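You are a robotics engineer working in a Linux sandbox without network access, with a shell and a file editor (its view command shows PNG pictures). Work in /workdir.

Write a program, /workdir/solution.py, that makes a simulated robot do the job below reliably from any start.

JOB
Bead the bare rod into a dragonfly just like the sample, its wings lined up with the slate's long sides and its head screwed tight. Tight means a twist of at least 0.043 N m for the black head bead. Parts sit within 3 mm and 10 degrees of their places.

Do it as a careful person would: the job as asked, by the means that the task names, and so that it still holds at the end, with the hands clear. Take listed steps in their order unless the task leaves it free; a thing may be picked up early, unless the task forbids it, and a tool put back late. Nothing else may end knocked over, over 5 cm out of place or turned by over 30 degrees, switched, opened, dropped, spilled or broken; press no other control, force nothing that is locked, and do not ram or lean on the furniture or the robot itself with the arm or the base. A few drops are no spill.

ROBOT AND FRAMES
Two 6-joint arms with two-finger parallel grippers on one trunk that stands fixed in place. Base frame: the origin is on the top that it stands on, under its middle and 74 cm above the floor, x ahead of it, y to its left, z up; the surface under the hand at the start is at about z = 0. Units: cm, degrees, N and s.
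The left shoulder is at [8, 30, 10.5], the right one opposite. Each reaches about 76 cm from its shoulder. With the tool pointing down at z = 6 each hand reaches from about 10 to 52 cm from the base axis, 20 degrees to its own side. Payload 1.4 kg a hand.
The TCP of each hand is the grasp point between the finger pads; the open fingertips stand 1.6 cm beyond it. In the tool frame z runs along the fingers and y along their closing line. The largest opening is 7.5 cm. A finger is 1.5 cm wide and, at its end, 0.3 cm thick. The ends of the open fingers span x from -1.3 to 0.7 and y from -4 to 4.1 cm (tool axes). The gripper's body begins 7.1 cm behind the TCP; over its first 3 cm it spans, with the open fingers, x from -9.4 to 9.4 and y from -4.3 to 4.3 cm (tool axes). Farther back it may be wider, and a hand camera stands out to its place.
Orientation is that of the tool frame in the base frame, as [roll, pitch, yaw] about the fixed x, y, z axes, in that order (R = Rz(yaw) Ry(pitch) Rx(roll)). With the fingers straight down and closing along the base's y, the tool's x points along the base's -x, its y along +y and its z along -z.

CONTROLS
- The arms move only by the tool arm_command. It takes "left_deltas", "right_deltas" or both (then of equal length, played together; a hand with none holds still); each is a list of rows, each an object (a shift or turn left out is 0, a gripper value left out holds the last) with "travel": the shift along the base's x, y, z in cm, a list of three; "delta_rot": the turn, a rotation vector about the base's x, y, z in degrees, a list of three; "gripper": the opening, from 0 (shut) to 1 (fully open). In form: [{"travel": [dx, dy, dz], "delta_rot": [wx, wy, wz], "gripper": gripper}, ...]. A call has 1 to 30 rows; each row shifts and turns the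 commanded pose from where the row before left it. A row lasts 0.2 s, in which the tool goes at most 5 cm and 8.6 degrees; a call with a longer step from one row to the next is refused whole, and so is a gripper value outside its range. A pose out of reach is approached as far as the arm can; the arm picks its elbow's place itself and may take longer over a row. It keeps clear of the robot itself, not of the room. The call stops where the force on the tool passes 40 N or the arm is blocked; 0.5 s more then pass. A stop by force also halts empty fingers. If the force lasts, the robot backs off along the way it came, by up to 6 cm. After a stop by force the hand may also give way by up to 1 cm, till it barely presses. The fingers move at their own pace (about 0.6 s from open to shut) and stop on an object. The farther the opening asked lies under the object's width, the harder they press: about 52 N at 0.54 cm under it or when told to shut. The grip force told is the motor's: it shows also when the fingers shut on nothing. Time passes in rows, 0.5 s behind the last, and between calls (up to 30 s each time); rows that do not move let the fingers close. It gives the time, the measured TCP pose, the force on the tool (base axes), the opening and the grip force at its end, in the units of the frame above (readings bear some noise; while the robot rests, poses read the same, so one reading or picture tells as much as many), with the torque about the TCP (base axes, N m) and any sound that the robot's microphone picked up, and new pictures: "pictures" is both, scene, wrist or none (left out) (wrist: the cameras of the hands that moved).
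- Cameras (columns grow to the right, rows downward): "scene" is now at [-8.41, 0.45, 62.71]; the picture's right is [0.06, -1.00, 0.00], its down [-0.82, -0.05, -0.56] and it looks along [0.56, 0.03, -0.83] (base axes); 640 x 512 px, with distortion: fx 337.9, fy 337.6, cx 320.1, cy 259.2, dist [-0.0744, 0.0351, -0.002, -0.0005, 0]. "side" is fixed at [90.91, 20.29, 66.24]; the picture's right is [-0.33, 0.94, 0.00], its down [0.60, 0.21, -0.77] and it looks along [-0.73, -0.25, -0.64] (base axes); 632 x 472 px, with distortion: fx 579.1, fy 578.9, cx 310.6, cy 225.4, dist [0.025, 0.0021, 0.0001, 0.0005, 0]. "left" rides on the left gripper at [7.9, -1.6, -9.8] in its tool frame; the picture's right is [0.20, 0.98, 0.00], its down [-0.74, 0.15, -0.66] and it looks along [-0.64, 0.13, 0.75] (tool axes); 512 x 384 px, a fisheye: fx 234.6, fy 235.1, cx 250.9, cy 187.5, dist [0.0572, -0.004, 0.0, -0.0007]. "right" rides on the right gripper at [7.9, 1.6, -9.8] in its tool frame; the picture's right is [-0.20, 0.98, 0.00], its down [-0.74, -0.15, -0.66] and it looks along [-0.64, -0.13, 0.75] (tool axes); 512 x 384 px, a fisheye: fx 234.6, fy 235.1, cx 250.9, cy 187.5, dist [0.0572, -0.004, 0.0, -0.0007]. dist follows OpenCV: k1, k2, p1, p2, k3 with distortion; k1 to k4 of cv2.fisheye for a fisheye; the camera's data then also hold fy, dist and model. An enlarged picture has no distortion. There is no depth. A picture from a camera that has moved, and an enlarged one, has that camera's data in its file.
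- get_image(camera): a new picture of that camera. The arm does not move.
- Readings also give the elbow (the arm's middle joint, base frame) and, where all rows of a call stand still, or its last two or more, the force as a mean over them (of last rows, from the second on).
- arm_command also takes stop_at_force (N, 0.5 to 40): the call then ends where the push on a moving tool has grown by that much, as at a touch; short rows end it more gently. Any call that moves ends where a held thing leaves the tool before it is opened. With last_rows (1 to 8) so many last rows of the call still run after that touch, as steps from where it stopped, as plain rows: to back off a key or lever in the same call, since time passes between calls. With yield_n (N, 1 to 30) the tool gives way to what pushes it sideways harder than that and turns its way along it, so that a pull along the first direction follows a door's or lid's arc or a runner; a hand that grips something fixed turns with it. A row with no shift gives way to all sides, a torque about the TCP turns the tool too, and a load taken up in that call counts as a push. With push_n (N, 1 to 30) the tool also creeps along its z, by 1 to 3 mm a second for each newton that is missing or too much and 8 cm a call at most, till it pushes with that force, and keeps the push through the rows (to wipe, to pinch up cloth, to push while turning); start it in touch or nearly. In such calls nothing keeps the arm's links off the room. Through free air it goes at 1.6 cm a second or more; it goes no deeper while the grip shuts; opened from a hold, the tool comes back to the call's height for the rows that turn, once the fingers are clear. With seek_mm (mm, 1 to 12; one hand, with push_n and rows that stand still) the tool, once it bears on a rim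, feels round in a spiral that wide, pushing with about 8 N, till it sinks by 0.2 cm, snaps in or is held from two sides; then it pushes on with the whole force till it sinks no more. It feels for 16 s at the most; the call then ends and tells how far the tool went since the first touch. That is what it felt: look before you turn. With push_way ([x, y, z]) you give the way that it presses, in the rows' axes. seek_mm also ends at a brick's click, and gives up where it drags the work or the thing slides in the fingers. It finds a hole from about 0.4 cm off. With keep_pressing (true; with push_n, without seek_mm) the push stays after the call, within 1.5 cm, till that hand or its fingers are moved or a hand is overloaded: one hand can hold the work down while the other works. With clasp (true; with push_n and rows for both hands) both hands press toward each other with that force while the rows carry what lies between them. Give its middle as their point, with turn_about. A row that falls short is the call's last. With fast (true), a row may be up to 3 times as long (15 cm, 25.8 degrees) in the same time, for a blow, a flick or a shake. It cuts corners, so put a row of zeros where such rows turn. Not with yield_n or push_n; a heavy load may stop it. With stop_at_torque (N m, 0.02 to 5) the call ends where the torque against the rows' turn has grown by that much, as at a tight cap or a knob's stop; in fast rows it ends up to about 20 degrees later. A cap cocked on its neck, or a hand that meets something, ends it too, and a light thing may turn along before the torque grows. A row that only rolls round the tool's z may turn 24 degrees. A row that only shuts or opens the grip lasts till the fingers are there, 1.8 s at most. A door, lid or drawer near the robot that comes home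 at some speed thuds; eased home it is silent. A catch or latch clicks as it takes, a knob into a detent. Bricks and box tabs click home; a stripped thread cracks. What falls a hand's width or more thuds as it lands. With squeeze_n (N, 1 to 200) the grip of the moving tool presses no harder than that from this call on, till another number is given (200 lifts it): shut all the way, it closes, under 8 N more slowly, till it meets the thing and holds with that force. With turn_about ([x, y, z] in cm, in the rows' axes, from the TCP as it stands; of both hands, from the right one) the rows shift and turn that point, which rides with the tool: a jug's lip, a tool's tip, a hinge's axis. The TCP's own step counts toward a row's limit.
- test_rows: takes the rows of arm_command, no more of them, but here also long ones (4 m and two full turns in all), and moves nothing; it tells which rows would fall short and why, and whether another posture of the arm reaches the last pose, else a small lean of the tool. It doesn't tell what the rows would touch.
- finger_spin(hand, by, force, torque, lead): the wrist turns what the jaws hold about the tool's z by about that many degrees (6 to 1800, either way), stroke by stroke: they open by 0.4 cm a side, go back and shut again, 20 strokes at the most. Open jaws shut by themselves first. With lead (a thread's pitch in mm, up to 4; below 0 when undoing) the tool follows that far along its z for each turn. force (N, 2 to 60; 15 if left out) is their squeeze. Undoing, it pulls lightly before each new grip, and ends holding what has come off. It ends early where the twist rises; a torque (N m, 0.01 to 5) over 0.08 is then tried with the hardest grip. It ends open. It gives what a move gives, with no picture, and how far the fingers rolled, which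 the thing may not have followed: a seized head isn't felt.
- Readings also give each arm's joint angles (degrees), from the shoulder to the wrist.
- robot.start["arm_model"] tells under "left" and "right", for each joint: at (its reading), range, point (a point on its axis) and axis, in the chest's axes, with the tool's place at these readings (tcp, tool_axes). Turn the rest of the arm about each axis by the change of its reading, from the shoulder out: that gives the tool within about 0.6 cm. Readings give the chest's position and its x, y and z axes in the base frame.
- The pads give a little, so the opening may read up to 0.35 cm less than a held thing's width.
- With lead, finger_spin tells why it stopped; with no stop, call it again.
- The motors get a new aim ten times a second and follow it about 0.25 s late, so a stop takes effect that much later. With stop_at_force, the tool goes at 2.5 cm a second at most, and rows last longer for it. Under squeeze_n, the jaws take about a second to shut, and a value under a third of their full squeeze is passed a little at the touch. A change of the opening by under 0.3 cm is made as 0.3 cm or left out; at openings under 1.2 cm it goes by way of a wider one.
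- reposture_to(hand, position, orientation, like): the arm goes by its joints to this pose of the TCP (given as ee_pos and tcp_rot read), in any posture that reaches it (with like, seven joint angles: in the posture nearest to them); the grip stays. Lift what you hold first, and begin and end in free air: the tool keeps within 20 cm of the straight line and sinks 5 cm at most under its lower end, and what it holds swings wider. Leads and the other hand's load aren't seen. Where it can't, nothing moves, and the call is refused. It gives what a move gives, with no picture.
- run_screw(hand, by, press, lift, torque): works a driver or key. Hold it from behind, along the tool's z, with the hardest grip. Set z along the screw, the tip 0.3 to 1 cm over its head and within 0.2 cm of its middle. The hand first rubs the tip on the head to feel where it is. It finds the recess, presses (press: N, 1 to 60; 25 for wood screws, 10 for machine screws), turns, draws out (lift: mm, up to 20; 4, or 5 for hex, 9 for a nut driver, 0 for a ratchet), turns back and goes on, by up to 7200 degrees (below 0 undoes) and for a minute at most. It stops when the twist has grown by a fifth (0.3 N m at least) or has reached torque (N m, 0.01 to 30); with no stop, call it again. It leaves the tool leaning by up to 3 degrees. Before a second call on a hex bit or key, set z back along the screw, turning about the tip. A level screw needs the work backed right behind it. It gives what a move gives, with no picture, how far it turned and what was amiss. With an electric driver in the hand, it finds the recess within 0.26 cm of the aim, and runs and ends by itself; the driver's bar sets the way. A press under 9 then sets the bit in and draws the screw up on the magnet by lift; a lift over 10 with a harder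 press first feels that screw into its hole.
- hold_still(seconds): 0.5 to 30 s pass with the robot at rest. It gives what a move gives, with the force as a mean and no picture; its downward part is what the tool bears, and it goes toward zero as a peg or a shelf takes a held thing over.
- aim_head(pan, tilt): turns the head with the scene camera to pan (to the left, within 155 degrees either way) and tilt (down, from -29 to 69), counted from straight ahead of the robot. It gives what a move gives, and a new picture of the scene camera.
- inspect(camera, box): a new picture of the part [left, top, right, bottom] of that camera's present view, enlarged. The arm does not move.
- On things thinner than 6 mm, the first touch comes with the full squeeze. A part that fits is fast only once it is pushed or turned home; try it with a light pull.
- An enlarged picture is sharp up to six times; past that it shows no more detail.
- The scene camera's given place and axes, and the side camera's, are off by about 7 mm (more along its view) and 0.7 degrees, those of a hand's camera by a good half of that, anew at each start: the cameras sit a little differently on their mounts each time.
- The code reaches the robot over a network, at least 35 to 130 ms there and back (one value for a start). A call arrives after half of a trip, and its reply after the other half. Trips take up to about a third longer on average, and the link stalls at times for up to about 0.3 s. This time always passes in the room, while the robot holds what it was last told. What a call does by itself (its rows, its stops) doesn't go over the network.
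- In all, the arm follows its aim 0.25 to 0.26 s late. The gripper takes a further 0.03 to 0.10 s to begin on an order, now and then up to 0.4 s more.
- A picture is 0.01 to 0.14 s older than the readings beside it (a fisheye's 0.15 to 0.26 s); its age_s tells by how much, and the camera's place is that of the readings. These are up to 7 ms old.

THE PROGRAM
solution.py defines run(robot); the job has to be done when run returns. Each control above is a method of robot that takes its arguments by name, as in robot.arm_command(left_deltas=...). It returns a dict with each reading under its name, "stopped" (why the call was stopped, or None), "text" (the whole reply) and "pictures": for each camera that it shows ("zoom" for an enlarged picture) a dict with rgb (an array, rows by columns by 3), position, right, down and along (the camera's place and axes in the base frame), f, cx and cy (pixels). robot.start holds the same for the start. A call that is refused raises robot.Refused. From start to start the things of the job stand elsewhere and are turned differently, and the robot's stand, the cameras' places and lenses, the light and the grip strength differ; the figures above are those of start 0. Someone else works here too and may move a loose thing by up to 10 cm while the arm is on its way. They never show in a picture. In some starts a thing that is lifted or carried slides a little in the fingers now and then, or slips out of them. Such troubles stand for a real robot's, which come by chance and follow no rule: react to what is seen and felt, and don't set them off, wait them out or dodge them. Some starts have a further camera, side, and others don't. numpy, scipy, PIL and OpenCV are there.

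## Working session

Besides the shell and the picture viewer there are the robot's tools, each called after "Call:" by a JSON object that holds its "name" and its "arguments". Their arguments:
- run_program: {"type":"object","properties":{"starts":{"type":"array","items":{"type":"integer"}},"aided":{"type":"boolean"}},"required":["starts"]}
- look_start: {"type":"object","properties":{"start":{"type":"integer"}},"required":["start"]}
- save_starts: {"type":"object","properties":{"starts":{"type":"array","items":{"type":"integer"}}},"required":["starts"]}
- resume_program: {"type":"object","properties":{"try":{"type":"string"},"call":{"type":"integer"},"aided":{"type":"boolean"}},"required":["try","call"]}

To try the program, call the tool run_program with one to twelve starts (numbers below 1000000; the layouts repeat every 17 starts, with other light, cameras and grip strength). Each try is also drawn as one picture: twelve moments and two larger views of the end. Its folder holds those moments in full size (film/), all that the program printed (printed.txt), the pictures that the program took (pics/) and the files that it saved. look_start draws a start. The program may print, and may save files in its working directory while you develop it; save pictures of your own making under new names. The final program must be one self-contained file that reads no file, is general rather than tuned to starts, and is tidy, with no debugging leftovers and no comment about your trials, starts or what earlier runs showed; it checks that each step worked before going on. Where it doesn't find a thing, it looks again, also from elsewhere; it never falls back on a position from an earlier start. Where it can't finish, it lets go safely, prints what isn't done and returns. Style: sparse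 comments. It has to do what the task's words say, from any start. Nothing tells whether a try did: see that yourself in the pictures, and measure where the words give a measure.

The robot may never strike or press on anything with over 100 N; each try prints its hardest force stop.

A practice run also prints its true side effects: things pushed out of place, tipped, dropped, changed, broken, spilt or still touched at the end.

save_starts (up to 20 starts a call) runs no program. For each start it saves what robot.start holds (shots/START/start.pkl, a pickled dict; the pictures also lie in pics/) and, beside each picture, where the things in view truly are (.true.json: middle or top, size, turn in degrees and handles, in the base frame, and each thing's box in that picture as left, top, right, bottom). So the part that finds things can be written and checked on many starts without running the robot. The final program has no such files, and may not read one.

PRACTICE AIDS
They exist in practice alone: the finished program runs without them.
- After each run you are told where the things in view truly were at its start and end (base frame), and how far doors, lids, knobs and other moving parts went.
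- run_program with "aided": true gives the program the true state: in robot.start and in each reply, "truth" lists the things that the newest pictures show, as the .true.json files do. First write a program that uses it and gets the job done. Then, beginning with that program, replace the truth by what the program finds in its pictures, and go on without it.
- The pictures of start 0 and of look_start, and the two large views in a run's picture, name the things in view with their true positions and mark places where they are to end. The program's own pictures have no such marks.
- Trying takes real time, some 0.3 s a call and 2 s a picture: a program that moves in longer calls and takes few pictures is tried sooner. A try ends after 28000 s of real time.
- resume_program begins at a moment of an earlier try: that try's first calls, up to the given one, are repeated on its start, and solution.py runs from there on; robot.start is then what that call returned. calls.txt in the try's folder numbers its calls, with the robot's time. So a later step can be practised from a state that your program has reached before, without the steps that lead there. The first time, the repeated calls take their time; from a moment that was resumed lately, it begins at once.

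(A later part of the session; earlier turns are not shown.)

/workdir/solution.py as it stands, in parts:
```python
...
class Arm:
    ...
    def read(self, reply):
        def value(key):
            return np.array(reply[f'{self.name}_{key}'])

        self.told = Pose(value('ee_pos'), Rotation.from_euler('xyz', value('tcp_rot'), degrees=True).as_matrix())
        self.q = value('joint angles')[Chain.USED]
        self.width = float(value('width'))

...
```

View /workdir/runs/038_start217/film.png

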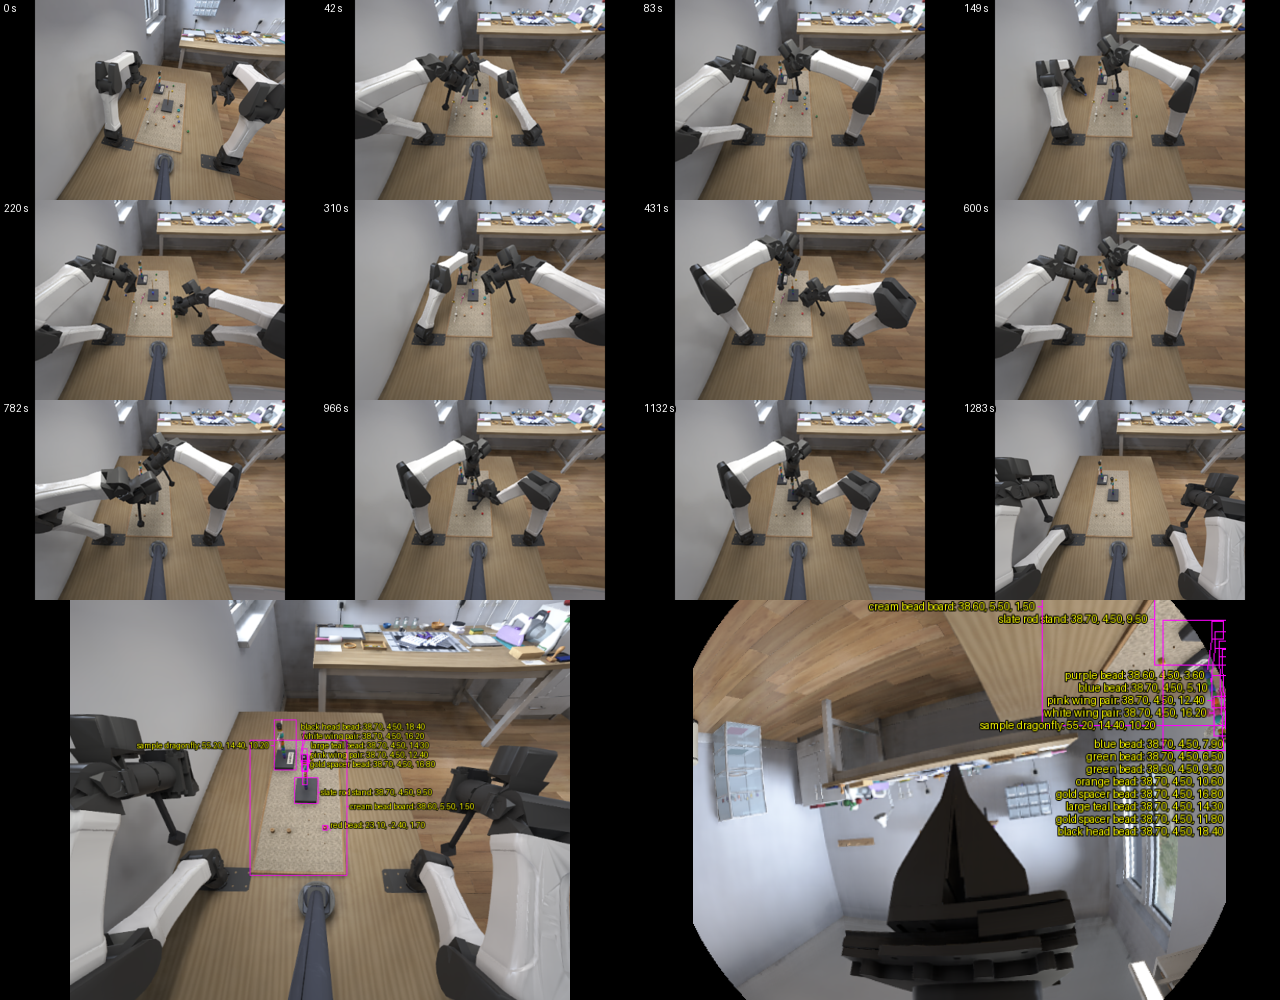

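```bash
cd /workdir && ls -l solution.py && wc -l solution.py && python -c "import ast;ast.parse(open('solution.py').read());print('parses')" && echo "--- file/debug use:" && grep -n "open(\|pickle\|import dbg\|truth\|imwrite\|np.save\|np.load" solution.py; echo "--- imports:"; grep -n "^import\|^from\|^def run" solution.py; echo "--- diff to the version of the last ten whole tries:"; diff solution_038.py solution.py; ls runs | tail -15
```

```text
-rw-r--r-- 1 agent agent 108347 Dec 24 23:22 solution.py
2221 solution.py
parses
--- file/debug use:
--- imports:
2:from copy import copy
3:from dataclasses import dataclass
4:from itertools import product
6:import cv2
7:import numpy as np
8:from scipy.optimize import least_squares
9:from scipy.sparse.csgraph import dijkstra
10:from scipy.spatial.distance import cdist
11:from scipy.spatial.transform import Rotation
2208:def run(robot):
--- diff to the version of the last ten whole tries:
756a757,764
>     def come_to_rest(self):
>         """A stretched arm goes on moving for a while after its last row."""
>         for _ in range(6 * (self.q[2] < STRETCHED_ELBOW)):
>             before = self.q
>             self.read(self.robot.hold_still(seconds=1))
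>             if np.abs(self.q - before).max() < 0.2:
>                 break
> 
1415a1424
>     arm.come_to_rest()
1470c1479,1480
<     if max(angle(thing.R.T, part.pose.R.T)[[0, 2] if shape.blades else [2]]) > 20:
---
>     on_table = part.pose.p[2] < ROD_LENGTH
>     if on_table and max(angle(thing.R.T, part.pose.R.T)[[0, 2] if shape.blades else [2]]) > 20:
1479c1489
<     thing, wanted = at_rest(thing), grasp.pose.shifted(-part.pose.p)
---
>     thing, wanted = at_rest(thing) if on_table else thing, grasp.pose.shifted(-part.pose.p)
1639c1649
<     return min(slides, key=lambda slide: slide.cost, default=None)
---
>     return min(slides, key=lambda slide: slide.cost + bench.whim * bench.rng.random(), default=None)
1863a1874,1896
> def clear_tip(bench):
>     """Takes the next part back where both hands see it stuck askew on the rod's tip."""
>     shape, axes = bench.order[bench.done], []
>     stuck = bench.stand.shifted(Z * (ROD_LENGTH + shape.height / 2 - 0.5))
>     for seer in sorted(bench.arms, key=lambda arm: not arm.watching):
>         if not seer.watching:
>             watch(bench, seer)
>         guess = stuck.shifted(seer.rod_offset)
>         view = seer.look(guess.p, 5)
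>         leans = [0 * Z] + [20 * heading(way) for way in range(0, 360, 60)]
>         seen, score = max((locate(view, shape, guess.turned(turn(lean), guess.p), 1.2, 0.5, 10) for lean in leans),
>                           key=lambda fit: fit[1])
>         if score < 0.3 or seen.p[2] < guess.p[2] - 0.6:
>             return
>         axes.append(seen.R[:, 2])
>     part = Part(shape, stuck.turned(turn_between(Z, sum(axes)), stuck.p - Z * shape.height / 2), surveyed=False)
>     bench.parts.append(part)
>     grasp = choose_grasp(bench, part)
>     if not grasp:
>         raise Setback(f'the {full_name(shape)} cannot be taken off the tip')
>     pick(bench, grasp)
> 
> 
2141,2142c2174,2178
<     elif bench.tried == bench.done and is_threaded(bench, bench.arms[0]):
<         bench.done += 1
---
>     elif bench.tried == bench.done:
>         if is_threaded(bench, bench.arms[0]):
>             bench.done += 1
>         elif bench.order[bench.done] is not HEAD:
>             clear_tip(bench)
038_start217
038_start218
038_start219
038_start220
039_start136
039_start150
039_start212
039_start213
039_start214
039_start215
039_start216
039_start217
039_start218
039_start220
040_start213
```

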